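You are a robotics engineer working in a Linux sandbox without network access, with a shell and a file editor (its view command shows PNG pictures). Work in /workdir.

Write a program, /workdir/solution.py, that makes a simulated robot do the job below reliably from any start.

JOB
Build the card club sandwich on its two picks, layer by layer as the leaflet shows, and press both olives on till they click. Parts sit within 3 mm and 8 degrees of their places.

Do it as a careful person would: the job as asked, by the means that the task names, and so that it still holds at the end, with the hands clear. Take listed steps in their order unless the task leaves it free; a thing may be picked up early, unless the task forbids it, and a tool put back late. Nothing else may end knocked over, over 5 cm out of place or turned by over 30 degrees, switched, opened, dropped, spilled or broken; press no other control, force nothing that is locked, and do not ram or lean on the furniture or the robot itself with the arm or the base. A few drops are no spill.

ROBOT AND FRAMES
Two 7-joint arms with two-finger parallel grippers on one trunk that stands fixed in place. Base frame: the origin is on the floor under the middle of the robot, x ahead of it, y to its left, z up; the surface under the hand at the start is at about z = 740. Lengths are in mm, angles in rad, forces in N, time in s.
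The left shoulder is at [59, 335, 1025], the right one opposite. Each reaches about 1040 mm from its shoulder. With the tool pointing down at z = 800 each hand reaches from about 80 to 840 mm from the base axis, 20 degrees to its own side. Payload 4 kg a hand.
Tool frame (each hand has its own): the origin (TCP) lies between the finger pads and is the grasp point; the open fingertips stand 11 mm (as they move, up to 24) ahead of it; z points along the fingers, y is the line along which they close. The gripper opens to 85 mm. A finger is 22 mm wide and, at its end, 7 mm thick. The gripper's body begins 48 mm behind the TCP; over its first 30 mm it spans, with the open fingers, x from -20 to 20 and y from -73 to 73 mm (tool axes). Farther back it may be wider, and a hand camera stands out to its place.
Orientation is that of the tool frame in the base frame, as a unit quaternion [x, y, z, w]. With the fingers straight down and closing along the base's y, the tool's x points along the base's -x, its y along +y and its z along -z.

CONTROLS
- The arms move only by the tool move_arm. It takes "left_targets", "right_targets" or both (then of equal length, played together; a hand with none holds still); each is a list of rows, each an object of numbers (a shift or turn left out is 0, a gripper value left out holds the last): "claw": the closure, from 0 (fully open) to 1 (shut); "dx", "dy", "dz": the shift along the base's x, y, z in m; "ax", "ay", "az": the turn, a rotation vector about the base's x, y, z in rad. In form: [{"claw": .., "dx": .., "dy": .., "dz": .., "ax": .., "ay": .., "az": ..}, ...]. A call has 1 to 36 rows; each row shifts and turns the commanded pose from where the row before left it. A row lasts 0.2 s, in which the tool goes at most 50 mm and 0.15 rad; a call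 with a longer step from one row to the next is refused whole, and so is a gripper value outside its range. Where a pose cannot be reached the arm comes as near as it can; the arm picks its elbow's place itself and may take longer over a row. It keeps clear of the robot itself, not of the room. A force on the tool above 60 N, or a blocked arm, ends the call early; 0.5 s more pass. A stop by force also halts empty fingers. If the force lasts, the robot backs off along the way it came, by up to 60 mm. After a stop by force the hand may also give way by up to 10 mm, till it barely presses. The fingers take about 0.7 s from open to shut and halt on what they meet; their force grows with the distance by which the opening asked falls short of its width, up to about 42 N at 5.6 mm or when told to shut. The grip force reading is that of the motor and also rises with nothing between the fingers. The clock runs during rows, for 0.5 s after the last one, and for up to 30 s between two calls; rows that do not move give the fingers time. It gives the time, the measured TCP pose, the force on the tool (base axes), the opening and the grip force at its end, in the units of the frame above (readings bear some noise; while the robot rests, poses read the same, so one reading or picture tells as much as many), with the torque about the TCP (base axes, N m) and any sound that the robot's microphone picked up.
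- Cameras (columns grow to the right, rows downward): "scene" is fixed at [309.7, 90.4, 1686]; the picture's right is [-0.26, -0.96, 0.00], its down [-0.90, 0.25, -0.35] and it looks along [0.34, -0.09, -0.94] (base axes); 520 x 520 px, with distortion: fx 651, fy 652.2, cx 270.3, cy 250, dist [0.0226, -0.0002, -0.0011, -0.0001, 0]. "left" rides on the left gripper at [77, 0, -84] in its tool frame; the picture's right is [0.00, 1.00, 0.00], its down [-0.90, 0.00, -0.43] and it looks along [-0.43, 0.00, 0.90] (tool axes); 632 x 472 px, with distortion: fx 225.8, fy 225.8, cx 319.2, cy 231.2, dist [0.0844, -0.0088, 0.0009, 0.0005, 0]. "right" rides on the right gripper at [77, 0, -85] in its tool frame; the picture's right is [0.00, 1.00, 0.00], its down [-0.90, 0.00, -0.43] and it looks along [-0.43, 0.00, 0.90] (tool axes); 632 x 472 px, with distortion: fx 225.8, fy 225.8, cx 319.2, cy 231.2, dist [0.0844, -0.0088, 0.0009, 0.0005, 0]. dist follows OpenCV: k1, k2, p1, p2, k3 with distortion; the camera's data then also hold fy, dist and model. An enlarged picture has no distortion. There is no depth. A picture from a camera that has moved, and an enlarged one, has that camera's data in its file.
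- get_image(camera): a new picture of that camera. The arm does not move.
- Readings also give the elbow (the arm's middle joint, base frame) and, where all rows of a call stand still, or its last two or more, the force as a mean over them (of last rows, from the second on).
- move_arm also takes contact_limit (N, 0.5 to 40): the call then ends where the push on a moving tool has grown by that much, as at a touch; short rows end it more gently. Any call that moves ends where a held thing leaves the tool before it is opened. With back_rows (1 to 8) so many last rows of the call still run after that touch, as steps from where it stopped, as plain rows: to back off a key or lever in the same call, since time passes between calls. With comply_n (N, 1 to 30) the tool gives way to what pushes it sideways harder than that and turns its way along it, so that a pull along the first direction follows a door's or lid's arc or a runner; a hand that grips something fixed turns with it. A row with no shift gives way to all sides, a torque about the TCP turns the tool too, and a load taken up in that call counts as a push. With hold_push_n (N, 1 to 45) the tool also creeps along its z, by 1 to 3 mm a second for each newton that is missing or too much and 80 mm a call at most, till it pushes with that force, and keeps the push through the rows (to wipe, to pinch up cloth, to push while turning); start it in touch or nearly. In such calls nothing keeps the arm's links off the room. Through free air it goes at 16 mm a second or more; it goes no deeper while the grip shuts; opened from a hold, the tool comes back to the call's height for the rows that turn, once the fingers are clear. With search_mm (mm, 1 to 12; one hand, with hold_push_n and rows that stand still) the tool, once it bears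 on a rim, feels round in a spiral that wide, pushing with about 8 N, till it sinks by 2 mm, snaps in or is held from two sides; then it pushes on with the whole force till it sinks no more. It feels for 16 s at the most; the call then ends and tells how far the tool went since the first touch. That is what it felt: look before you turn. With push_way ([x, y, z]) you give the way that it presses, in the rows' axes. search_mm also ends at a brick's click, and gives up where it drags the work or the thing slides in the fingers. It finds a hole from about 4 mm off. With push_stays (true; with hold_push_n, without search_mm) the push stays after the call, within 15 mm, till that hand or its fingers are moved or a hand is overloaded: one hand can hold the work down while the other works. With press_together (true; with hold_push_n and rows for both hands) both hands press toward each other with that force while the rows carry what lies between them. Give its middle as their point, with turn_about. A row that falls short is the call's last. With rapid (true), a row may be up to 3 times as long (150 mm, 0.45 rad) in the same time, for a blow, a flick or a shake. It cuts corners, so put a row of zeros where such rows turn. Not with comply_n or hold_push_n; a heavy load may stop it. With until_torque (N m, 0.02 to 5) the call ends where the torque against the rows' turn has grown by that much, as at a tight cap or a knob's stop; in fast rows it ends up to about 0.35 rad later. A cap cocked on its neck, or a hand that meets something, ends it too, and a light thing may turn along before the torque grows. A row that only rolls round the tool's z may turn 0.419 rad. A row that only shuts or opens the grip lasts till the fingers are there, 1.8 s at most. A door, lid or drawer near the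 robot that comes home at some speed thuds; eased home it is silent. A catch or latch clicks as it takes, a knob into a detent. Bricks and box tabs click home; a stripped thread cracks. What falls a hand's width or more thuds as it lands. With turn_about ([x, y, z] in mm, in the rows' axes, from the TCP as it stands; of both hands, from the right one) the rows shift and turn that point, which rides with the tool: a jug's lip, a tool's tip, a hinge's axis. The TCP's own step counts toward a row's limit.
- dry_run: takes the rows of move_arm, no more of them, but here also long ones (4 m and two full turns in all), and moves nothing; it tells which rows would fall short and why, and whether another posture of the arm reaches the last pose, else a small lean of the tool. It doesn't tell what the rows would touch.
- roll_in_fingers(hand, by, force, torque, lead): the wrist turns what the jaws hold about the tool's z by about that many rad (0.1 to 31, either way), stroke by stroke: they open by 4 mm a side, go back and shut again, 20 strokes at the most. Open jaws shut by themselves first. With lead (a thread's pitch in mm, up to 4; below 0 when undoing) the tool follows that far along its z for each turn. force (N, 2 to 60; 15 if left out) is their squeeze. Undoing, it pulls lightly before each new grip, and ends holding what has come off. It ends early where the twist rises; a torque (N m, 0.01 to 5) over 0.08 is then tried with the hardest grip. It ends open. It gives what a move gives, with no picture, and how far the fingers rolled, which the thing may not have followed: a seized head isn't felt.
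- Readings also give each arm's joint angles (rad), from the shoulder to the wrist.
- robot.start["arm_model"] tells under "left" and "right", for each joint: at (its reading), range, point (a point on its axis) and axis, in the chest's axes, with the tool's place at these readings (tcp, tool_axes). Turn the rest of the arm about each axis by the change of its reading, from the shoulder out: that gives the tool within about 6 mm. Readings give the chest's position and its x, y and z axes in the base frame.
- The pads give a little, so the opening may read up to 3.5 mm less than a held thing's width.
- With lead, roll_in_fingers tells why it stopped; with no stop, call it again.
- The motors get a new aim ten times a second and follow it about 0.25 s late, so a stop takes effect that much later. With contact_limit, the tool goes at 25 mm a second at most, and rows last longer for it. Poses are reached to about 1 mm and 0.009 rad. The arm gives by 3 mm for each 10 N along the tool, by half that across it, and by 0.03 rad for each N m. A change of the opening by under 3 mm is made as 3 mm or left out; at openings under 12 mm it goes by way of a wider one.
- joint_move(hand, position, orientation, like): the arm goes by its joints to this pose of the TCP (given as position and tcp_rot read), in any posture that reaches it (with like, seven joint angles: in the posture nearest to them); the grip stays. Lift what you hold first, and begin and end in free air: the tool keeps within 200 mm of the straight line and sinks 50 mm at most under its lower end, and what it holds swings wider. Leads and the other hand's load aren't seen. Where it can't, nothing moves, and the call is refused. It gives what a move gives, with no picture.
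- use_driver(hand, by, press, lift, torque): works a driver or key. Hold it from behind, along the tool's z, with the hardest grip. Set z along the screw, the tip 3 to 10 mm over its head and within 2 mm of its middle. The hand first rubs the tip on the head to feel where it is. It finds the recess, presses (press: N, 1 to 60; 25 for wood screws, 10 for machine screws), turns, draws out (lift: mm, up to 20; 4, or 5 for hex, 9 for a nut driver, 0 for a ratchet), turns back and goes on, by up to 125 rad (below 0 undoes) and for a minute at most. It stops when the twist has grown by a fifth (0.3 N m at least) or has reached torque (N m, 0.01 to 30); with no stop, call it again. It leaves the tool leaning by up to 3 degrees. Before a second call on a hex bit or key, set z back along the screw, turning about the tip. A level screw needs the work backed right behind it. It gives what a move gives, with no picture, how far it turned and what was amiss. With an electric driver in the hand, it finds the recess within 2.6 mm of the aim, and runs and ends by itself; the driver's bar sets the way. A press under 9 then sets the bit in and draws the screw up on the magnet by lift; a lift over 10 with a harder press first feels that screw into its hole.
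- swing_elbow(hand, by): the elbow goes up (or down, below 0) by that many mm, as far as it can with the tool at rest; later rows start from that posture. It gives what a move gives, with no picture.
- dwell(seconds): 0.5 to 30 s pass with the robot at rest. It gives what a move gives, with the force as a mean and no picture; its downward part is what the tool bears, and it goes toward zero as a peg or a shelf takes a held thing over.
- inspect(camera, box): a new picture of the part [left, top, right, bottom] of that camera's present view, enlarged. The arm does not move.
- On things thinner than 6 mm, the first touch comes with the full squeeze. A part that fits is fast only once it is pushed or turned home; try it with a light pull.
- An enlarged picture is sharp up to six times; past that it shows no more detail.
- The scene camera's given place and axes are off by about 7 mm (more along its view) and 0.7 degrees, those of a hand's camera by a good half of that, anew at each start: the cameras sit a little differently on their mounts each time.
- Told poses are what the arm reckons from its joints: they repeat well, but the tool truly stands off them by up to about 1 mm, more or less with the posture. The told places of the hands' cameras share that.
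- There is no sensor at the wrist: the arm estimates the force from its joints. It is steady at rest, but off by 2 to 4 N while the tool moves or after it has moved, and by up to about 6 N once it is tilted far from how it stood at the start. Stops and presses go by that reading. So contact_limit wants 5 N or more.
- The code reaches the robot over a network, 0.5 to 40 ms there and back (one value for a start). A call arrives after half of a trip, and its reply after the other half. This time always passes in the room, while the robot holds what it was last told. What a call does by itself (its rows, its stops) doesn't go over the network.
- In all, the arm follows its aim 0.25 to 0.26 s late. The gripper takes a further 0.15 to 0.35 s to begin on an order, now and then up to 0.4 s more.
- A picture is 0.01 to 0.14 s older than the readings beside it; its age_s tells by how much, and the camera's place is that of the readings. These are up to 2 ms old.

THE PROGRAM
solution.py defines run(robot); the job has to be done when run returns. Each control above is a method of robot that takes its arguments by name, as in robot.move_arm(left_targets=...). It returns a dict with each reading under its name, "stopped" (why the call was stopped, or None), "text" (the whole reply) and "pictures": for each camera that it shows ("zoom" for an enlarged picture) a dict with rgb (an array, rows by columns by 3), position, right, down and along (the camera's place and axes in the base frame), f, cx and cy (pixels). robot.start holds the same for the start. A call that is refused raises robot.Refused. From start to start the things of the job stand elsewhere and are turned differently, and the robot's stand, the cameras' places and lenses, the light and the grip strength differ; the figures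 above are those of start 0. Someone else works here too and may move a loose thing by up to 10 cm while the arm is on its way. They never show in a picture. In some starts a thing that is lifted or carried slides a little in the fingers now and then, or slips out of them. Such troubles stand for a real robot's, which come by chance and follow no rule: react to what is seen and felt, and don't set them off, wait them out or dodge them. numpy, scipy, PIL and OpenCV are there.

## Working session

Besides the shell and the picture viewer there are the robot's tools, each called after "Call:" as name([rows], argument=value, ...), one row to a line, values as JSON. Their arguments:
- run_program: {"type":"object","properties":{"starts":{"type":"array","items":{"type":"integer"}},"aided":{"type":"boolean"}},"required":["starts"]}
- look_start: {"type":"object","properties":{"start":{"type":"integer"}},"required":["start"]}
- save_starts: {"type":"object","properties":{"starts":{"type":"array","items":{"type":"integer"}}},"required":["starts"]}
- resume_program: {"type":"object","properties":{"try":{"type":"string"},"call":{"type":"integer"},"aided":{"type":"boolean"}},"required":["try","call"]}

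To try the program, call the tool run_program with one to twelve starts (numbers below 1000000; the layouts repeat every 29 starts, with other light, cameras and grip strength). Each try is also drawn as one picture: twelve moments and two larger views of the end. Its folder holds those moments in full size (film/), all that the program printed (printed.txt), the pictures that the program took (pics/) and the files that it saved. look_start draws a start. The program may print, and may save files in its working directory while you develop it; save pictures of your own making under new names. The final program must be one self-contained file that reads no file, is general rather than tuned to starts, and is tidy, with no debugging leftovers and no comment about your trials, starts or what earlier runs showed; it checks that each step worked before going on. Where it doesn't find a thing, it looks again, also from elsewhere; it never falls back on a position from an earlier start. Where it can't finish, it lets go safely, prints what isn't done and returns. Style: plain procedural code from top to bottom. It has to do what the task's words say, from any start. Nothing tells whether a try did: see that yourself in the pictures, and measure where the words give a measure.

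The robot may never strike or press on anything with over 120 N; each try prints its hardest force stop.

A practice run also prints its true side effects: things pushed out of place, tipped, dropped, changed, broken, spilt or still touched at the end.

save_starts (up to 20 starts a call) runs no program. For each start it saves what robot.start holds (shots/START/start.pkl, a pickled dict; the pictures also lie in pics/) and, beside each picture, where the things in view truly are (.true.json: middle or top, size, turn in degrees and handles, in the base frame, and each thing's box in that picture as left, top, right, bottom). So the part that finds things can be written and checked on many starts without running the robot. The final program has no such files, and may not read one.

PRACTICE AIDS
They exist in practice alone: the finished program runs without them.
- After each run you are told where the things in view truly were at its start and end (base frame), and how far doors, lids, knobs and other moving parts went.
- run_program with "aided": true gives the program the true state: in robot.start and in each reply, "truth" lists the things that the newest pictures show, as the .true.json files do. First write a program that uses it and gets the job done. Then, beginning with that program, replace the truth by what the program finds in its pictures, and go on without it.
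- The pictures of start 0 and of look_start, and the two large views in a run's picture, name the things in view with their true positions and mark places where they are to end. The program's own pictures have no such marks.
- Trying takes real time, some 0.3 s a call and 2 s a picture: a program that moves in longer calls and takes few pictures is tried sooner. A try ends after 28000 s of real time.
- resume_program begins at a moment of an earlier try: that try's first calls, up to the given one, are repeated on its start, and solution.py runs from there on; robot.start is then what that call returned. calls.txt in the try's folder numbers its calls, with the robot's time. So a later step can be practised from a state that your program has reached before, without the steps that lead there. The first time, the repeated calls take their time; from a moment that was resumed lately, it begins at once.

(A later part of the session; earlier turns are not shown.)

```bash
cd /workdir; cat src/a_motion.py src/b_camera.py
```

```text
"""Builds the card club sandwich on its two picks and presses the olives on.

A pose is a pair (point, axes) in mm. What the robot knows of the room is kept in W.
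"""
import functools

import cv2
import numpy as np
from scipy.optimize import least_squares
from scipy.spatial.transform import Rotation as Rot

W = {}

# The robot.
UP = np.array([0.0, 0.0, 1.0])
SIDE = {'left': 1.0, 'right': -1.0}
UPPER_ARM, FOREARM, WRIST, REACH = 420.8, 314.4, 309.5, 722.0
CORNERS = np.array([[x, y, z] for x in (-1, 1) for y in (-1, 1) for z in (-1, 1)], float)

# Heights above the floor, and half sizes.
TABLE = 740.0
FELT, PEDESTAL, RIM, NAPKIN, SAFE_Z = TABLE + 5, TABLE + 13, TABLE + 16, TABLE + 23, TABLE + 120
TRAY_OUT, TRAY_IN, BOARD, CELL = np.array([140.0, 330.0]), np.array([129.0, 319.0]), np.array([75.0, 57.5]), 9.6

# The parts, in the leaflet's order. A tint is (log red/green, log blue/green) against the tray's felt;
# radii give the outline and holds the angles to grip at.
ANGLES = np.radians(np.arange(0, 360, 3.75))
RING = np.column_stack([np.cos(ANGLES), np.sin(ANGLES), 0 * ANGLES])
COS, SIN = np.abs(RING[:, 0]), np.abs(RING[:, 1])
TOAST = np.minimum(29 / np.maximum(COS, SIN), 48 / (COS + SIN))
HAM = ((COS / 30) ** 3.65 + (SIN / 28.6) ** 3.65) ** (-1 / 3.65)
LAYERS = {
    'lettuce': dict(thick=5, tint=(-0.25, -1.1), radii=29 + 2 * np.cos(12 * ANGLES), holds=range(15, 360, 30)),
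    'tomato': dict(thick=6, tint=(1.45, -0.45), radii=28 + 0 * ANGLES, holds=range(0, 360, 30)),
    'onion': dict(thick=5, tint=(0.6, 0.52), radii=26 + 0 * ANGLES, holds=range(0, 360, 30)),
    'pale toast': dict(thick=9, tint=(0.22, -0.35), radii=TOAST, holds=range(0, 360, 90)),
    'ham': dict(thick=5, tint=(0.5, -0.05), radii=HAM, holds=range(0, 360, 90)),
    'cheese': dict(thick=5, tint=(0.3, -1.2), radii=np.minimum(36.1 / (COS + SIN), 33.5), holds=range(45, 360, 90)),
    'seeded toast': dict(thick=9, tint=(0.55, -0.85), radii=TOAST, holds=range(0, 360, 90)),
}
OLIVES = ('first olive', 'second olive')
OLIVE_TINT, CAP_TINT = (-0.05, -1.05), (1.45, -0.35)
BASE_THICK, PICK_APART, PICK_TOP, OLIVE_REST = 9.0, 14.0, 68.0, 68.3

# The share of an outline that has to show for a thing to count as seen, and for the search to end.
SEEN, SURE = 0.6, 0.85

# Round parts as (height, radius).
OLIVE = ((-12, 5.8), (-9, 7.95), (-6, 8.7), (0, 9.0), (3, 8.95), (6, 8.45), (9, 6.8), (10.7, 5.0), (12, 3.7))
CAP = ((11.7, 3.7), (12.4, 3.2), (12.95, 1.85), (13.15, 0.1))
PICK = ((0, 2.5), (PICK_TOP - 6, 2.5), (PICK_TOP, 0.7))


# ---------------------------------------------------------------- geometry

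def unit(v):
    return np.asarray(v, float) / np.linalg.norm(v)


def heading(deg):
    return np.array([np.cos(np.radians(deg)), np.sin(np.radians(deg)), 0.0])


def bearing(v):
    return np.degrees(np.arctan2(v[1], v[0]))


def turn(rotvec):
    return cv2.Rodrigues(np.asarray(rotvec, float))[0]


def spin(deg):
    return turn(UP * np.radians(deg))


def swing(a, b):
    """The least turn that takes direction a to direction b."""
    axis = np.cross(a, b) + 1e-9 * np.cross(a, (0.6, 0.8, 0.1))
    return turn(unit(axis) * np.arccos(np.clip(a @ b, -1, 1)))


def apart(R, Q):
    return np.degrees(np.arccos(np.clip((np.trace(R.T @ Q) - 1) / 2, -1, 1)))


def orient(yaw, tilt=0.0, roll=0.0):
    """Tool axes, fingers down: at yaw 0 the camera looks ahead; a positive tilt lowers the camera."""
    return spin(yaw) @ turn([np.radians(roll), 0, 0]) @ turn([0, np.pi - np.radians(tilt), 0])


def chain(a, b):
    return a[0] + a[1] @ b[0], a[1] @ b[1]


def invert(pose):
    return -pose[0] @ pose[1], pose[1].T


def shifted(pose, by):
    return pose[0] + by, pose[1]


def placed(pose, points):
    return pose[0] + points @ pose[1].T


def revolve(profile, every=3):
    return np.vstack([RING[::every] * r + UP * z for z, r in profile])


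def rectangle(half, step):
    """Points along a rectangle's sides and the sides' directions."""
    corners = np.array([[1, -1, 0], [1, 1, 0], [-1, 1, 0], [-1, -1, 0]]) * np.r_[half, 0]
    sides = [np.linspace(a, b, int(np.linalg.norm(b - a) / step), endpoint=False)
             for a, b in zip(corners, np.roll(corners, -1, 0))]
    return np.vstack(sides), np.vstack([np.tile(unit(s[1] - s[0]), (len(s), 1)) for s in sides])


def body(name):
    """Points on a part's surface, in its own frame."""
    if name in OLIVES:
        return revolve(OLIVE + CAP, 6)
    rim, half = RING * LAYERS[name]['radii'][:, None], UP * LAYERS[name]['thick'] / 2
    return np.vstack([rim + half, rim - half, rim[::6] / 2 + half])


def height(name):
    return 24.0 if name in OLIVES else LAYERS[name]['thick']


def pick(side):
    """The foot of a pick in the board's frame."""
    return np.array([PICK_APART * side, 0.0, 0.0])


# ---------------------------------------------------------------- the arms

def shoulder(hand):
    return np.array([59.0, 335.0 * SIDE[hand], 1025.0])


def tool(hand):
    r = W['reading']
    return np.array(r[hand + '_position'], float), Rot.from_quat(r[hand + '_tcp_rot']).as_matrix()


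def gap(hand):
    return W['reading'][hand + '_finger_gap']


def joints(hand):
    return np.array(W['reading'][hand + '_joint angles'])


def tip_z(opening):
    """How far the fingertips stand ahead of the TCP."""
    return 24.0 - 0.93 * (57.15 - np.sqrt(57.15 ** 2 - (opening / 2 - 5.0) ** 2))


def hand_boxes(opening):
    """Middles and half sizes of boxes round the hand: six for the fingers, then body, wrist and camera."""
    g, t = opening / 2, tip_z(opening)
    finger = [[-11, 11, g, g + 7, t - 38, t], [-11, 11, g, g + 13.5, t - 40, t - 7],
              [-20, 20, min(g, 0.7 * g + 2.7), g + 33, -50, t - 39]]
    b = np.array(finger + [[x0, x1, -y1, -y0, z0, z1] for x0, x1, y0, y1, z0, z1 in finger] +
                 [[-22, 22, -75, 75, -75, -47], [-44, 44, -44, 44, -150, -92], [-54, 54, -56, 56, -360, -136],
                  [36, 107, -20, 20, -124, -77], [-63, -25, -22, 22, -130, -77], [0, 86, -52, 52, -168, -127]], float)
    return (b[:, 0::2] + b[:, 1::2]) / 2, (b[:, 1::2] - b[:, 0::2]) / 2


def hand_corners(pose, opening):
    mid, half = hand_boxes(opening)
    return placed(pose, mid[:, None] + half[:, None] * CORNERS)


def lowest(pose, opening):
    return hand_corners(pose, opening)[..., 2].min()


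def leaflet_x(z):
    """How near the leaflet, which leans back behind the tray, may be at that height."""
    return W['tray'][0][0] + TRAY_OUT[0] + 22 + 0.7 * (z - TABLE)


def overreach(pose, opening):
    """How far the hand stands into the room kept for the leaflet."""
    corners = hand_corners(pose, opening)
    return np.max(corners[..., 0] - leaflet_x(corners[..., 2]))


def joint_pair(roll, bend):
    return turn([0, 0, roll]) @ turn([0, bend, 0])


def forward(hand, q):
    """The tool's pose at these joint angles."""
    s = SIDE[hand]
    upper = joint_pair(-s * q[0], q[1])
    fore = upper @ joint_pair(s * q[2], q[3])
    R = fore @ joint_pair(s * q[4], q[5]) @ joint_pair(s * q[6] + np.pi, 0)
    return shoulder(hand) + UPPER_ARM * upper[:, 2] + FOREARM * fore[:, 2] + WRIST * R[:, 2], R


def arm_span(hand, pose):
    """From the shoulder to the wrist."""
    return pose[0] - WRIST * pose[1][:, 2] - shoulder(hand)


def posture(hand, pose, bent=0.35):
    """Joint angles with the elbow up and well inside their ranges, or None."""
    s, arm = SIDE[hand], arm_span(hand, pose)
    d = np.linalg.norm(arm)
    if not 320 < d < REACH:
        return None
    along = (d * d + UPPER_ARM ** 2 - FOREARM ** 2) / (2 * d)
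    high = unit(UP - arm * arm[2] / d ** 2)
    wide = s * np.cross(high, arm / d)
    for swivel in (0.0, 0.45, 0.8, -0.3):
        elbow = arm / d * along + np.sqrt(UPPER_ARM ** 2 - along ** 2) * (np.cos(swivel) * high + np.sin(swivel) * wide)
        q = [-s * np.arctan2(elbow[1], elbow[0]), np.arccos(elbow[2] / UPPER_ARM)]
        upper = joint_pair(-s * q[0], q[1])
        f = upper.T @ (arm - elbow) / FOREARM
        q += [s * np.arctan2(f[1], f[0]), np.arccos(f[2])]
        M = (upper @ joint_pair(s * q[2], q[3])).T @ pose[1] * (-1, -1, 1)
        for b in ((1, -1) if M[0, 2] > 0 else (-1, 1)):
            wrist = [s * np.arctan2(b * M[1, 2], b * M[0, 2]), b * np.arccos(np.clip(M[2, 2], -1, 1)),
                     s * np.arctan2(b * M[2, 1], -b * M[2, 0])]
            if elbow[0] > 60 and abs(wrist[0]) < 2.3 and bent < abs(wrist[1]) < 1.85 and abs(wrist[2]) < 2.7:
                return np.array(q + wrist)
    return None


def within_reach(hand, pose):
    """The pose, drawn back toward the shoulder if it is too far."""
    arm = arm_span(hand, pose)
    over = np.hypot(arm[0], arm[1]) - np.sqrt((REACH - 1) ** 2 - arm[2] ** 2)
    return shifted(pose, -max(over, 0) * heading(bearing(arm)))


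def aloft(hand, pose):
    """The pose, raised till the hand clears everything on the tray."""
    return within_reach(hand, shifted(pose, UP * max(SAFE_Z - lowest(pose, gap(hand)), 0)))


def stands_at(hand, pose, within):
    return np.linalg.norm(tool(hand)[0] - pose[0]) < within and apart(tool(hand)[1], pose[1]) < within


def move(robot, hand, goal, step=20.0, **options):
    """A straight move; False if it was stopped or fell short."""
    p, R = tool(hand)
    d, w = goal[0] - p, Rot.from_matrix(goal[1] @ R.T).as_rotvec()
    n = min(int(max(np.linalg.norm(d) / step, np.linalg.norm(w) / 0.1)) + 1, 35)
    row = dict(zip(('dx', 'dy', 'dz', 'ax', 'ay', 'az'), map(float, np.r_[d / 1000, w] / n)))
    W['reading'] = robot.move_arm(**{hand + '_targets': [row] * n + [{'dx': 0.0}]}, **options)
    trace(hand, goal[0], W['reading'])  #DEV
    W['clicked'] |= any(sound in W['reading']['text'] for sound in ('snap', 'click'))
    return not W['reading']['stopped'] and stands_at(hand, goal, 6)


def claw(robot, hand, opening):
    W['reading'] = robot.move_arm(**{hand + '_targets': [{'claw': float(np.clip(1 - opening / 85, 0, 1))}]})
    trace(hand, tool(hand)[0], W['reading'])  #DEV


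def rise(robot, hand):
    if lowest(tool(hand), gap(hand)) < SAFE_Z - 4:
        move(robot, hand, aloft(hand, tool(hand)))
    return lowest(tool(hand), gap(hand)) > SAFE_Z - 12


def in_the_clear(hand, pose):
    """The pose, raised over the tray and drawn back from the leaflet."""
    pose = aloft(hand, shifted(pose, UP * 10))
    return shifted(pose, (-max(overreach(pose, gap(hand)) + 20, 0), 0, 0))


def cross(robot, hand, goal, like, splits=4):
    """A move by the joints into the posture nearest to like, in halves where the hand would dip or swing out."""
    path = [forward(hand, q) for q in np.linspace(joints(hand), like, 9)]
    slack = np.linspace(tool(hand)[0] - path[0][0], goal[0] - path[-1][0], 9)
    path = [shifted(pose, by) for pose, by in zip(path, slack)]
    clear = all(lowest(pose, gap(hand)) > SAFE_Z - 10 and overreach(pose, gap(hand)) < 0 for pose in path[1:-1])
    if clear or not splits:
        try:
            W['reading'] = robot.joint_move(hand=hand, position=goal[0].tolist(), like=like.tolist(),
                                            orientation=Rot.from_matrix(goal[1]).as_quat().tolist())
            trace(hand, goal[0], W['reading'], like)  #DEV
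            return not W['reading']['stopped']
        except robot.Refused:
            log('REFUSED', splits, hand, goal[0], like, joints(hand), sys.exc_info()[1])  #DEV
            if not splits:
                return move(robot, hand, goal)
    return (cross(robot, hand, in_the_clear(hand, path[4]), (joints(hand) + like) / 2, splits - 1) and
            cross(robot, hand, goal, like, splits - 1))


def travel(robot, hand, goal):
    """Up, across above everything on the tray, and gently down again; the other hand makes room first."""
    for other in W['busy'] - {hand}:
        park(robot, other)
    W['busy'].add(hand)
    over = aloft(hand, goal)
    like = posture(hand, over)
    like = posture(hand, over, 0.0) if like is None else like
    if like is None:  #DEV
        log('NO POSTURE', hand, over)  #DEV
    if like is None or not rise(robot, hand) or not cross(robot, hand, over, like):
        return False
    return np.linalg.norm(over[0] - goal[0]) < 2 or move(robot, hand, goal, contact_limit=8)


def park(robot, hand):
    busy, W['busy'] = W['busy'] - {hand}, set()
    for _ in range(3):
        if travel(robot, hand, (np.array([430.0, 470.0 * SIDE[hand], 1000.0]), orient(180))):
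            break
    W['busy'] = busy


# ---------------------------------------------------------------- the hands' cameras

def told_pose(pic):
    axes = np.column_stack([pic['right'], pic['down'], pic['along']])
    return np.array(pic['position'], float), Rot.from_matrix(axes).as_matrix()


def picture(robot, hand, point, radius):
    """An enlarged picture of the ball of that radius round the point."""
    f, cx, cy, rows, columns = W['lens'][hand]
    x, y, z = placed(invert(chain(tool(hand), W['mount'][hand])), point) - W['fix'][hand][:3]
    z = max(z, 20.0)
    h = np.clip(f * radius * np.sqrt(x * x + y * y + z * z) / z ** 2, rows / 12, rows / 2)
    w = h * columns / rows
    u, v = np.clip(cx + f * x / z, w, columns - w), np.clip(cy + f * y / z, h, rows - h)
    pic = robot.inspect(camera=hand, box=[int(round(a)) for a in (u - w, v - h, u + w, v + h)])['pictures']['zoom']
    view = dict(hand=hand, rgb=cv2.GaussianBlur(pic['rgb'].astype(np.float32), (0, 0), 0.9), f=pic['f'],
                mid=np.array([pic['cx'], pic['cy']]), told=told_pose(pic),
                fingers=hand_corners(tool(hand), gap(hand))[:7])
    keep(view, pic)  #DEV
    return view


def camera(view, fix=None):
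    """The camera's pose, corrected for how it sits on its mount."""
    fix = W['fix'][view['hand']] if fix is None else fix
    return chain(view['told'], (fix[:3], turn(fix[3:])))


def project(view, points, fix=None):
    c, C = camera(view, fix)
    q = (points - c) @ C
    return view['mid'] + view['f'] * q[..., :2] / np.maximum(q[..., 2:], 1.0)


def colours(view, pixels):
    return cv2.remap(view['rgb'], pixels.astype(np.float32), None, cv2.INTER_LINEAR)


def flatten(view, plane, half, step=1.0):
    """The picture as it falls on a square of the plane, and that square's points."""
    a = np.arange(-half, half + step / 2, step)
    grid = plane[0] + a[None, :, None] * plane[1][:, 0] + a[:, None, None] * plane[1][:, 1]
    return colours(view, project(view, grid)), grid


def tints(rgb):
    light = np.log(rgb + 4)
    return light[..., ::2] - light[..., 1:2]


def likeness(view, rgb, tint):
    """Near 1 where the colour has that tint, whatever the light."""
    d, size = tints(rgb) - W['felt'][view['hand']] - tint, np.hypot(*tint)
    depth, hue = d @ tint / size, d @ (-tint[1], tint[0]) / size
    return np.exp(-0.5 * (depth / (0.1 + 0.28 * size)) ** 2 - 0.5 * (hue / (0.08 + 0.1 * size)) ** 2).astype(np.float32)


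def disc(radius):
    a = np.arange(-int(radius), int(radius) + 1)
    return (np.hypot(a, a[:, None]) <= radius).astype(np.uint8)


def disc_mean(image, radius):
    return cv2.filter2D(image, -1, disc(radius) / disc(radius).sum(), borderType=cv2.BORDER_CONSTANT)


def peaks(score, least, spacing, count):
    """The highest points of a map as (row, column), some way apart."""
    score, found = score.astype(np.float32), []
    while len(found) < count and score.max() > least:
        found.append(np.unravel_index(score.argmax(), score.shape))
        cv2.circle(score, (int(found[-1][1]), int(found[-1][0])), spacing, float(least), -1)
    return found


def best_match(feature, grid, pattern, size, yaws):
    """The level pose at which pattern(x, y) matches the feature map best."""
    step = np.linalg.norm(grid[0, 1] - grid[0, 0])
    a = step * np.arange(-int(size / step), int(size / step) + 1)
    points = np.dstack(np.meshgrid(a, a))
    best = (-np.inf, None)
    for yaw in yaws:
        kernel = pattern(*np.moveaxis(points @ spin(yaw)[:2, :2], 2, 0)).astype(np.float32)
        score = cv2.filter2D(feature.astype(np.float32), -1, kernel, borderType=cv2.BORDER_CONSTANT)
        if score.max() > best[0]:
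            best = score.max(), (grid[np.unravel_index(score.argmax(), score.shape)], spin(yaw))
    return best[1]


def fill_hull(mask, pixels):
    return cv2.fillConvexPoly(mask, cv2.convexHull(np.round(pixels).astype(np.int32)), 1)


def in_sight(view, pixels, solids):
    """Which pixels lie in the picture and behind neither the fingers nor one of the solids."""
    mask = np.pad(np.zeros(np.array(view['rgb'].shape[:2]) - 16, np.uint8), 8, constant_values=1)
    for solid in list(view['fingers']) + list(solids):
        fill_hull(mask, project(view, solid))
    u, v = np.clip(np.round(pixels).astype(int), 0, np.array(mask.shape[::-1]) - 1).T
    return mask[v, u] == 0


def find_edges(view, pixels, across, reach, change):
    """How far along across the clearest edge lies; change, unless None, tells how the colour has to change there."""
    t = np.arange(-int(reach) - 3, int(reach) + 4)
    last = np.array(view['rgb'].shape[1::-1]) - 1
    profile = colours(view, np.clip(pixels[:, None] + across[:, None] * t[:, None], 0, last))
    d = (profile[:, 2:] - profile[:, :-2]) / (profile.mean((1, 2)) + 12)[:, None, None]
    grey = d.mean(2, keepdims=True)
    g = np.linalg.norm(2.5 * (d - grey) + 0.6 * grey, axis=2) if change is None else (d * change[:, None]).sum(2)
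    crest = (g[:, 1:-1] >= g[:, :-2]) & (g[:, 1:-1] >= g[:, 2:])
    i, rows = np.argmax(g[:, 1:-1] * crest * np.exp(-0.7 * (t[2:-2] / (reach + 1)) ** 2), 1), np.arange(len(g))
    a, b, c = g[rows, i], g[rows, i + 1], g[rows, i + 2]
    return t[i + 2] + np.clip(0.5 * (a - c) / np.minimum(a - 2 * b + c, -1e-6), -1, 1), crest[rows, i] & (b > 0.06)


def refine(view, edges, guess, doubt, reaches, solids=()):
    """Fits a thing's edges to the picture, from a guess that is in doubt by so much (mm and degrees, on its own axes).

    edges(eye) gives points and tangents in the thing's frame, and the change of colour toward each
    tangent's left. The result holds the pose, the points, which of them were in sight and which of these
    lie on an edge in the picture.
    """
    doubt = np.array(doubt, float) * np.repeat([1, np.pi / 180], 3)
    pose_at = lambda x: chain(guess, (x[:3] * doubt[:3], turn(x[3:] * doubt[3:])))
    x = np.zeros(6)
    for reach in reaches:
        pose = pose_at(x)
        eye = placed(invert(pose), camera(view)[0])
        points, tangents, change = edges(eye)
        scale = view['f'] / np.linalg.norm(eye)
        pixels = project(view, placed(pose, points))
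        along = project(view, placed(pose, points + 0.2 * tangents)) - pixels
        across = along[:, ::-1] * (1, -1) / (np.linalg.norm(along, axis=1, keepdims=True) + 1e-9)
        seen = in_sight(view, pixels, solids)
        offset, found = find_edges(view, pixels, across, reach * scale, change)
        found &= seen
        marks = pixels + across * offset[:, None]
        miss = lambda x: ((project(view, placed(pose_at(x), points)) - marks) * across).sum(1) / scale
        soft = 0.15 + 0.2 * reach
        for power in (0.25, 0.6, 0.6):
            weight = found / (0.45 * (1 + (miss(x) / soft) ** 2) ** power)
            x = least_squares(lambda x: np.r_[miss(x) * weight, x], x, method='lm', max_nfev=30).x
    hit = found & (np.abs(miss(x)) < max(0.35, 0.7 / scale))
    fit = dict(pose=pose_at(x), points=points, seen=seen, hit=hit, marks=marks, across=across, view=view)
    note(fit, guess)  #DEV
    return fit


def share(fit, which=slice(None), least=12):
    """The share of the points in sight that lie on an edge."""
    return fit['hit'][which].sum() / max(fit['seen'][which].sum(), least)


def silhouette(vertices, eye, count):
    """Points and tangents along the outline of a convex solid as the eye sees it."""
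    q = (vertices - eye) @ swing(UP, unit(eye - vertices.mean(0)))
    flat = (1000 * q[:, :2] / q[:, 2:]).astype(np.float32)
    loop = cv2.convexHull(flat, returnPoints=False)[:, 0]
    loop = np.r_[loop, loop[0]]
    length = np.r_[0, np.cumsum(np.linalg.norm(np.diff(flat[loop], axis=0), axis=1))]
    at = np.interp((np.arange(count) + 0.5) / count * length[-1], length, np.arange(len(loop)))
    start, side = vertices[loop[at.astype(int)]], np.diff(vertices[loop], axis=0)[at.astype(int)]
    return start + side * (at % 1)[:, None], side / np.linalg.norm(side, axis=1, keepdims=True)
```

```bash
cd /workdir; cat src/c_see.py src/d_plan.py
```

```text
# ---------------------------------------------------------------- finding things in a picture

def tray_pattern(x, y):
    inside = np.minimum(TRAY_IN[0] - np.abs(x), TRAY_IN[1] - np.abs(y))
    return np.sign(inside) * (np.abs(inside) < 14)


def tray_edges(eye):
    points, tangents = rectangle(TRAY_IN, 10)
    return points, tangents, np.tile((-1.5, 0, 1.5), (len(points), 1))


def fit_tray(view, guess):
    fit = refine(view, tray_edges, guess, (8, 8, 2, 0.3, 0.3, 2), (6, 3, 1.5))
    if share(fit, least=60) > 0.6:
        W['tray'] = np.r_[fit['pose'][0][:2], FELT], spin(bearing(fit['pose'][1][:, 0]))
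    return share(fit, least=60) > 0.6


def see_tray(view):
    """Finds the tray by its bluish felt, and takes the felt's tint as this camera's grey."""
    rgb, grid = flatten(view, (np.array([650.0, 0.0, FELT]), np.eye(3)), 600, 3.0)
    lit = rgb.max(2) > 25
    blue = np.where(lit, np.clip(tints(rgb) @ (-1, 1), -0.7, 0.4), -0.2)
    if not fit_tray(view, best_match(blue, grid, tray_pattern, 370, range(-20, 21, 2))):
        return False
    felt = (np.abs(placed(invert(W['tray']), grid)[..., :2]) < TRAY_IN).all(2) & lit
    W['felt'][view['hand']] = np.median(tints(rgb)[felt], 0)
    return True


def napkin_pattern(x, y):
    """The light and dark stripes that cross the gingham's border round the bottom toast."""
    stripes = ((0.5 - np.floor(x / CELL + 5) % 2) * (np.abs(y) > 3 * CELL) +
               (0.5 - np.floor(5 - y / CELL) % 2) * (np.abs(x) > 3 * CELL))
    return stripes * (np.maximum(np.abs(x), np.abs(y)) < 5 * CELL)


@functools.cache
def napkin_edges():
    line, place = (a.ravel() for a in np.meshgrid(np.arange(-4, 5), np.add.outer(np.arange(-5, 5), (0.3, 0.7))))
    keep = np.maximum(np.abs(line), np.abs(place)) > 3.2
    line, place, sign = line[keep], place[keep], np.where(line[keep] % 2, 1.0, -1.0)
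    points = CELL * np.vstack([np.column_stack([line, place, 0 * line]), np.column_stack([place, -line, 0 * line])])
    return points, np.repeat([[0.0, -1, 0], [-1, 0, 0]], len(line), 0), np.outer(np.r_[sign, sign], (0, 1, 0))


def pick_solids(board):
    return [placed(board, revolve(((W['stack'], 2.5),) + PICK[1:]) + pick(side)) for side in (-1, 1)]


def fit_napkin(view, guess, solids, lean):
    solids = [placed(guess, revolve(((0, 35), (W['stack'], 34))))] + pick_solids(guess) + list(solids)
    return refine(view, lambda eye: napkin_edges(), guess, (4, 4, 4, lean, lean, 3), (3, 2, 1), solids)


def fit_board(view, guess, solids=(), lean=0.01):
    """Fits the napkin's checks and, if they agree, notes where the board stands."""
    fit = fit_napkin(view, guess, solids, lean)
    fit['good'] = share(fit, least=40) > 0.87
    if fit['good']:
        W['board'] = fit['pose'][0], spin(bearing(fit['pose'][1][:, 0]))
    return fit


def checks_seen(view, pose):
    """How many of the napkin's edges show where that pose has them."""
    points, tangents, change = napkin_edges()
    beside = np.array([points + side * np.cross(UP, tangents) for side in (1.5, -1.5)])
    left, right = colours(view, project(view, placed(pose, beside)))[..., 1] + 10
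    return np.sum(np.log(left / right) * change[:, 1] > 0.15)


def see_board(view, solids=(), lean=0.01):
    """Looks for the napkin where it was, then all over the tray, and compares the poses whose checks look alike."""
    rough = fit_napkin(view, W['board'], solids, lean) if 'board' in W else None
    if rough is None or share(rough, least=40) < 0.7:
        rgb, grid = flatten(view, (np.r_[W['tray'][0][:2], NAPKIN], np.eye(3)), 320, 1.6)
        light = np.log(rgb[..., 1] + 10)
        on_tray = (np.abs(placed(invert(W['tray']), grid)[..., :2]) < TRAY_OUT + 15).all(2)
        feature = np.clip(light - cv2.blur(light, (12, 12)), -0.3, 0.3) * on_tray
        rough = fit_napkin(view, best_match(feature, grid, napkin_pattern, 68, range(0, 360, 4)), solids, lean)
    steps = [CELL * np.array([x, y, 0.0]) for x in range(-4, 5) for y in range(-4, 5)]
    alike = [chain(rough['pose'], (step, spin(yaw))) for step in steps for yaw in range(0, 360, 90)]
    return fit_board(view, max(alike, key=lambda pose: checks_seen(view, pose)), solids, lean)


def pick_edges(side, eye):
    points, tangents = silhouette(revolve(PICK) + pick(side), eye, 160)
    bare = points[:, 2] > W['stack'] + 1
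    return points[bare], tangents[bare], None


def layer_edges(name, eye):
    """The outline, at the lower face where the side shows, and then the rims of the holes."""
    half = LAYERS[name]['thick'] / 2
    rim = RING * LAYERS[name]['radii'][:, None]
    tangents = np.roll(rim, -1, 0) - np.roll(rim, 1, 0)
    side_seen = ((eye - rim) * np.cross(tangents, UP)).sum(1) > 0
    rim[:, 2] = np.where(side_seen, -half, half)
    holes = np.vstack([3 * RING[::4] + pick(side) + UP * half for side in (-1, 1)])
    tangents = np.vstack([tangents] + 2 * [np.cross(UP, RING[::4])])
    return np.vstack([rim, holes]), tangents, None


def spot_layer(view, name, near, half):
    """Likely poses in the plane of near: a patch of the layer's tint with two dark holes."""
    lift = near[1][:, 2] * LAYERS[name]['thick'] / 2
    rgb, grid = flatten(view, shifted(near, lift), half + 30)
    patch = disc_mean(cv2.morphologyEx(likeness(view, rgb, LAYERS[name]['tint']), cv2.MORPH_CLOSE, disc(2)), 23)
    dark = disc_mean(cv2.morphologyEx(np.log(rgb.max(2) + 10), cv2.MORPH_BLACKHAT, disc(5)), 2.3)
    yaws = np.arange(-90, 90, 4)
    look = lambda d: cv2.warpAffine(dark, np.column_stack([np.eye(2), d[:2]]), dark.shape)
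    pairs = np.array([np.minimum(look(PICK_APART * heading(a)), look(-PICK_APART * heading(a))) for a in yaws])
    score = patch ** 2 * np.sqrt(np.maximum(pairs.max(0), 0)) * (patch > 0.3)
    return [(grid[at] - lift, near[1] @ spin(yaws[pairs[:, at[0], at[1]].argmax()]))
            for at in peaks(score, 0.06, 8 if half < 40 else 30, 3)]


def has_tint(view, name, pose):
    face = flatten(view, shifted(pose, pose[1][:, 2] * height(name) / 2), 17)[0]
    return likeness(view, face, LAYERS[name]['tint']).mean() > 0.3


def see_layer(view, name, near, half):
    """How well, and in which pose, the layer shows within half of near, perhaps tipped."""
    best = (0.0, near)
    tips = [heading(a) * angle for angle, step in ((0.35, 90), (0.85, 45)) for a in range(0, 360, step)]
    for tip in [np.zeros(3)] + tips:
        tipped = near[0], near[1] @ turn(tip)
        for guess in spot_layer(view, name, tipped, half)[:2] + [tipped]:
            fit = refine(view, lambda eye: layer_edges(name, eye), guess, (8, 8, 8, 10, 10, 10), (4, 3, 2, 1, 0.7))
            outline, holes = share(fit, slice(len(RING)), 40), share(fit, slice(len(RING), None), 20)
            quality = min(outline, 0.2 + holes) * has_tint(view, name, fit['pose'])
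            log('    layer', name, round(quality, 2), round(share(fit, slice(len(RING)), 40), 2), round(share(fit, slice(len(RING), None), 20), 2))  #DEV
            best = (quality, fit['pose']) if quality > best[0] else best
            if best[0] > SURE:
                return best
    return best


def olive_edges(eye):
    points, tangents = silhouette(revolve(OLIVE, 2), eye, 72)
    cap, round_cap = silhouette(revolve(CAP), eye, 24)
    shows = (eye[2] > 12) | (cap[:, 2] > 12.3) & (eye[2] > -0.2 * np.linalg.norm(eye))
    return np.vstack([points, cap[shows]]), np.vstack([tangents, round_cap[shows]]), None


def spot_olives(view, near, half):
    """Places within half of near where a small green patch shows, each taken along the line of sight to the ground."""
    rgb, grid = flatten(view, (near, np.eye(3)), half + 30)
    green, eye = likeness(view, rgb, OLIVE_TINT), camera(view)[0]
    fall = (np.arange(SAFE_Z, TABLE, -1.0) - eye[2]) / (near[2] - eye[2])
    spots = peaks(disc_mean(green, 8) - disc_mean(green, 20), 0.235, 14, 5)
    lines = [eye + np.outer(fall, grid[at] - eye) for at in spots]
    return [line[np.argmax(line[:, 2] <= ground(line) + 9)] for line in lines]


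def walls_before(view, point):
    """The pieces of the tray's rim that stand between the camera and the point."""
    eye, p = placed(invert(W['tray']), np.array([camera(view)[0], point]))
    walls = []
    for axis in (0, 1):
        wall = np.sign(p[axis]) * (TRAY_OUT[axis] - 3)
        if (eye[axis] - wall) * (p[axis] - wall) < 0 and abs(p[axis] - wall) < 30:
            along = np.arange(3) == axis
            middle, half = np.where(along, wall, p * (1, 1, 0)), np.where(along, 4, (35, 35, RIM - FELT))
            walls.append(placed(W['tray'], middle + CORNERS * half))
    return walls


def fit_olive(view, guess, doubt, reaches=(1.5, 1, 0.6)):
    fit = refine(view, olive_edges, guess, doubt, reaches, walls_before(view, guess[0]))
    return share(fit, least=45), fit['pose']


def olive_guesses(view, near, reach, axes):
    """Poses within reach of near, the cap along one of the axes, that match the green and red best."""
    facing = swing(UP, unit(camera(view)[0] - near[0]))
    rgb, grid = flatten(view, (near[0], facing), 32, 0.4)
    green, red = likeness(view, rgb, OLIVE_TINT), likeness(view, rgb, CAP_TINT)
    scored, close = [], np.linalg.norm(grid - near[0], axis=2) < reach
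    for axis in axes:
        R = swing(near[1][:, 2], axis) @ near[1]
        outlines = [(revolve(part, 6) @ R.T @ facing)[:, :2] / 0.4 + 40 for part in (OLIVE, CAP)]
        flesh, cap = (fill_hull(np.zeros((81, 81), np.uint8), outline).astype(np.float32) for outline in outlines)
        cap = cap if axis @ facing[:, 2] > 0.1 else cap * (1 - flesh)
        score = (cv2.filter2D(green - 0.3, -1, flesh * (1 - cap)) + 2 * cv2.filter2D(red - 0.15, -1, cap)) * close
        scored.append((score.max(), grid[np.unravel_index(score.argmax(), score.shape)], R))
    guesses = []
    for score, p, R in sorted(scored, key=lambda entry: -entry[0]):
        if score > 150 and all(R[:, 2] @ other[:, 2] < 0.93 for _, other in guesses):
            guesses.append((p, R))
    return guesses


def match_olive(view, guesses, doubt, best):
    """How well, and in which pose, an olive shows near one of the guesses, unless best is as good."""
    for guess in guesses:
        if best[0] < SURE:
            quality, pose = fit_olive(view, fit_olive(view, guess, doubt, (2.5,))[1], doubt)
            log('    olive', round(quality, 2))  #DEV
            best = (quality, pose) if quality > best[0] + 0.07 else best
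    return best


def see_held_olive(view, near):
    """How well, and in which pose, the olive shows between the fingers, where it may have slid and turned."""
    best = fit_olive(view, near, (1.5, 1.5, 1.5, 5, 5, 1))
    axes = [near[1] @ orient(yaw, tilt)[:, 2] for tilt in range(90, 180, 16) for yaw in range(0, 360, 20)]
    for enough, reach in ((SURE, 8), (SEEN, 20)):
        if best[0] < enough:
            best = match_olive(view, olive_guesses(view, near, reach, axes)[:8], (reach / 4,) * 3 + (12, 12, 1), best)
    return best


def see_loose(view, name, near):
    """How well, and in which pose, a part shows close to near; one that lies flat is set on what is under it."""
    if name in OLIVES:
        axes = [heading(a) for a in range(0, 360, 15)] + [UP]
        quality, (p, R) = match_olive(view, olive_guesses(view, near, 10, axes)[:1], (4, 4, 4, 8, 8, 1), (0.0, near))
        level = UP if R[2, 2] > 0.7 else heading(bearing(R[:, 2]))
    else:
        (quality, (p, R)), level = see_layer(view, name, near, 25), UP
    flat, ray = swing(R[:, 2], level) @ R, p - camera(view)[0]
    drop = ground(p) - placed((p, flat), body(name))[:, 2].min()
    most_drop, most_lean = (3.5 + 0.02 * np.linalg.norm(ray), 16) if name in OLIVES else (3.5, 3)
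    if abs(drop) < most_drop and apart(flat, R) < most_lean:
        p, R = p + ray * drop / ray[2], flat
    return quality * (p[2] > ground(p) - 1), (p, R)


def see_threaded(view, name, pose):
    """Whether the part shows in that pose on the picks."""
    most_turn = 15 if name in OLIVES else 6
    for reach in (1.2, 3):
        if name in OLIVES:
            quality, seen = fit_olive(view, pose, (1, 1, 1, 4, 4, 1), (reach, 1, 0.6))
        else:
            fit = refine(view, lambda eye: layer_edges(name, eye), pose, (1, 1, 1, 1.5, 1.5, 1.5), (reach, 1, 1),
                         pick_solids(W['board']))
            quality, seen = share(fit, slice(len(RING)), 40) * has_tint(view, name, pose), fit['pose']
        log('    threaded', name, round(quality, 2), seen[0] - pose[0], apart(seen[1], pose[1]))  #DEV
        if quality > SEEN and np.linalg.norm(seen[0] - pose[0]) < 3 and apart(seen[1], pose[1]) < most_turn:
            return True
    return False


# ---------------------------------------------------------------- planning

def ground(points):
    """The height of table, tray, board or stack under the points."""
    beyond = (np.abs(placed(invert(W['tray']), points)[..., :2]) - TRAY_OUT).max(-1)
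    b = placed(invert(W['board']), points)[..., :2]
    return np.select([np.linalg.norm(b, axis=-1) < 35, (np.abs(b) < BOARD).all(-1), beyond > 0, beyond > -6],
                     [NAPKIN + W['stack'], NAPKIN, TABLE, RIM], FELT)


def headroom(pose, opening):
    """How far the hand may sink: its fingers to the ground, its camera and wrist to well above the tray."""
    corners = hand_corners(pose, opening)
    return min(np.min(corners[..., 2] - ground(corners)), corners[7:, :, 2].min() - NAPKIN - 8)


def clutter(name, near, radius=220):
    """Points on all that stands about near, but for the named part."""
    tray, board = W['tray'], W['board']
    solids = [placed(tray, rectangle(TRAY_OUT - inset, 4)[0]) + UP * (RIM - FELT) for inset in (0, 6)]
    solids += [placed(board, rectangle(BOARD, 5)[0]), placed(board, revolve([(W['stack'] - 4, r) for r in (33, 20)]))]
    shaft = revolve([(z, 2.5) for z in np.arange(PICK_TOP, W['stack'], -5)], 24)
    solids += [placed(board, shaft + pick(side)) for side in (-1, 1)]
    solids += [placed(board, body(OLIVES[0]) + pick(side) + UP * OLIVE_REST) for side in W['topped']]
    solids += [revolve(((0, 18), (0, 9)), 6) + np.r_[p[:2], PEDESTAL] for p in W['pedestals'].values()]
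    solids += [placed(pose, body(other)) for other, pose in W['parts'].items() if other != name]
    behind = max([0.0] + [W['parts'][o][0][0] + 18 - leaflet_x(TABLE) for o in OLIVES if o in W['parts']])
    solids += [np.array([(leaflet_x(z) + behind, near[1] + y, z) for y in range(-150, 151, 15)])
               for z in TABLE + np.arange(0, 260, 13)]
    points = np.vstack(solids)
    return points[np.linalg.norm((points - near)[:, :2], axis=1) < radius]


def crowding(pose, opening, points):
    """A cost that grows as the hand comes close to the points."""
    mid, half = hand_boxes(opening)
    room = np.max(np.abs(placed(invert(pose), points)[:, None] - mid) - half, axis=2).min(initial=3)
    return 6 * max(3 - room, 0) + 100 * (room < 0.3)


def effort(hand, poses, start):
    """A cost for going from the posture start through the poses, and the last posture."""
    cost = 0.0
    for pose in poses:
        q = posture(hand, pose)
        if q is None:
            return np.inf, None
        cost += np.abs(q - start).max() + 0.1 * max(np.linalg.norm(arm_span(hand, pose)) - 700, 0)
        start = q
    return cost, start


def free_pick(hand):
    """The farther pick is topped first, so that its olive is not in the way."""
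    return max((side for side in (-1, 1) if side not in W['topped']),
               key=lambda side: np.linalg.norm(placed(W['board'], pick(side)) - shoulder(hand)))


def seats(hand, name):
    """The poses, in the board's frame, in which the part may come to rest."""
    if name in OLIVES:
        return [(pick(free_pick(hand)) + UP * OLIVE_REST, spin(a)) for a in range(0, 360, 15)]
    return [(UP * (W['stack'] + height(name) / 2), spin(a)) for a in (0, 180)]


def over_seat(name, seat, grip, above):
    """The tool's pose with the part's underside that far above the picks' tips."""
    return chain(chain(W['board'], (np.r_[seat[0][:2], PICK_TOP + above + height(name) / 2], seat[1])), grip)


def release_pose(seat, grip, width):
    """The tool's pose with the part as near to its seat as the fingers allow, and how far off that is."""
    pose = chain(chain(W['board'], seat), grip)
    lift = max(2.0, 1 - headroom(pose, width))
    return shifted(pose, UP * lift), lift


def outlook(hand, hover):
    """A pose near hover from which the camera sees the napkin past what the fingers hold."""
    lean = np.arctan2(hover[1][2, 0], -hover[1][2, 2])
    pose = aloft(hand, (hover[0], hover[1] @ turn([0, np.clip(lean, -0.5, 0.5) - lean, 0])))
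    eye, ray = chain(pose, W['mount'][hand])[0], pose[1] @ (-0.26, 0, 0.97)
    return within_reach(hand, shifted(pose, W['board'][0] - eye - ray * (W['board'][0][2] - eye[2]) / ray[2]))


def choose_seat(hand, name, grip, width, start, points):
    """The cheapest seat for a part held with that grip (the tool's pose in the part's frame), and its cost."""
    best, most_lift = (np.inf, None), 6.5 if name in OLIVES else 14
    if name in OLIVES and abs(grip[1][2, 1]) > 0.3:
        return best
    for seat in seats(hand, name):
        hover = over_seat(name, seat, grip, 10)
        cost, q = effort(hand, [hover], start)
        if cost >= best[0]:
            continue
        down, lift = release_pose(seat, grip, width)
        if lift < most_lift:
            cost += effort(hand, [down, aloft(hand, hover), outlook(hand, hover)], q)[0]
            cost += crowding(down, width + 8, points) + 8 * (lift / most_lift) ** 2 + 50 * max(down[1][2, 2] + 0.2, 0)
            best = (cost, seat) if cost < best[0] else best
    return best


def grasp_axes(name, R):
    """Tool axes that suit the part, each with a cost."""
    if name in LAYERS:
        return [(abs(tilt) * (0.7 if tilt < 0 else 0.9), R @ orient(hold, tilt))
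                for hold in LAYERS[name]['holds'] for tilt in (0, -8, 8, -16, 16, -24, -32, -40)]
    found = []
    for yaw in range(0, 360, 15):
        for tilt in (0, -15, 15, -30, -45):
            for roll in (0, -14, 14):
                Q = orient(bearing(R[:, 2]) + yaw, tilt, roll)
                askew = abs(Q[:, 1] @ R[:, 2])
                cost = 0 if askew < 0.1 else 12 if askew > 0.95 else 35
                found.append((cost + 0.05 * abs(tilt) + 0.5 * abs(roll), Q))
    return found


def grasps(name):
    """Ways to take the part, the cheapest first, as (cost, tool pose, the part's width between the pads)."""
    p, R = W['parts'][name]
    surface, found = body(name) @ R.T, []
    for cost, Q in grasp_axes(name, R):
        width = np.ptp(surface @ Q[:, 1])
        cost += 25 * sum(apart(Q, old) < 25 for old in W['failed'])
        for aside in (0.0, -5.0, 5.0):
            depth = 9.0 if name in OLIVES else height(name) / 2 + 4.5
            pose = p - Q @ (aside, 0, tip_z(width) - depth), Q
            back = max(0.8 - min(headroom(pose, width), headroom(pose, width + 10)), 0) / max(-Q[2, 2], 0.3)
            bite = min(depth - back, 11 - abs(aside)) - 1 if name in OLIVES else depth - back + height(name) / 2
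            if bite > 2:
                found.append((cost + 0.4 * abs(aside) + 6 * max(5.5 - bite, 0), shifted(pose, -back * Q[:, 2]), width))
    return sorted(found, key=lambda grasp: grasp[0])


def before_grasp(hand, pose):
    return within_reach(hand, shifted(pose, -32 * pose[1][:, 2]))


def choose_grasp(name, stay):
    """The best grasp, at best one that takes the part straight onto the picks; one from elsewhere costs stay more."""
    part = W['parts'][name]
    here, there = clutter(name, part[0]), clutter(name, W['board'][0])
    best = (np.inf, None)
    for base, pose, width in grasps(name):
        if base > best[0]:
            break
        for hand in SIDE:
            look = before_grasp(hand, pose)
            cost, q = effort(hand, [aloft(hand, look), look, pose], joints(hand))
            cost += base + 0.02 * np.linalg.norm(part[0] - shoulder(hand)) - 12 + stay * (not stands_at(hand, look, 14))
            if cost >= best[0]:
                continue
            tight, opening = min((max(crowding(at, opening, here) for at in (pose, look)) + extra, min(opening, 85))
                                 for opening, extra in ((width + 13, 0), (width + 7, 5)))
            if cost + tight < best[0]:
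                cost += tight + min(choose_seat(hand, name, chain(invert(part), pose), width, q, there)[0], 60)
                best = (cost, dict(hand=hand, pose=pose, width=width, opening=opening)) if cost < best[0] else best
    log('  grasp', name, best[0], *([best[1]['hand'], best[1]['pose'], best[1]['width']] if best[1] else []))  #DEV
    return best[1]


def choose_spot(hand, name, grip, axes):
    """The tool's pose for laying the part on a free spot of the tray, an olive with its cap toward the arm."""
    points = clutter(name, W['tray'][0], 400)
    best = (np.inf, None)
    for spot in placed(W['tray'], np.array([(x, y, 0.0) for x in range(-90, 91, 20) for y in range(-280, 281, 20)])):
        room = np.linalg.norm((points - spot)[:, :2], axis=1).min()
        base = max(60 - room, 0) + 0.05 * np.linalg.norm(spot - shoulder(hand))
        if ground(spot) > FELT or room < np.abs(body(name)).max() + 8 or base >= best[0]:
            continue
        for yaw in range(0, 360, 20):
            R = spin(yaw) @ axes @ grip[1].T
            pose = chain((spot + UP * (0.5 - (body(name) @ R[2]).min()), R), grip)
            lift = max(0.5 - headroom(pose, gap(hand)), 0)
            pose = shifted(pose, UP * lift)
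            cost = base + 5 * lift - 12 * (name in OLIVES) * (R[:, 2] @ heading(bearing(shoulder(hand) - spot)) - 1)
            if cost < best[0]:
                cost += effort(hand, [aloft(hand, pose), pose], joints(hand))[0]
                cost += crowding(pose, gap(hand) + 10, points)
                best = (cost, pose) if cost < best[0] else best
    return best[1]


def choose_press(name, cap):
    """The hand, and its axes, for pressing on the cap with shut fingertips, as upright as it can."""
    points, best = clutter(name, cap), (np.inf, None)
    for hand in SIDE:
        for tilt in range(0, -41, -5):
            for yaw in range(0, 360, 20):
                R = orient(yaw, tilt)
                pose = cap - R[:, 2] * tip_z(0), R
                cost = effort(hand, [shifted(pose, UP * 12), pose], joints(hand))[0]
                cost += 8 * (hand not in W['busy']) - tilt
                if cost < best[0]:
                    cost += crowding(shifted(pose, UP * 2), 0, points)
                    best = (cost, (hand, R)) if cost < best[0] else best
    return best[1]
```

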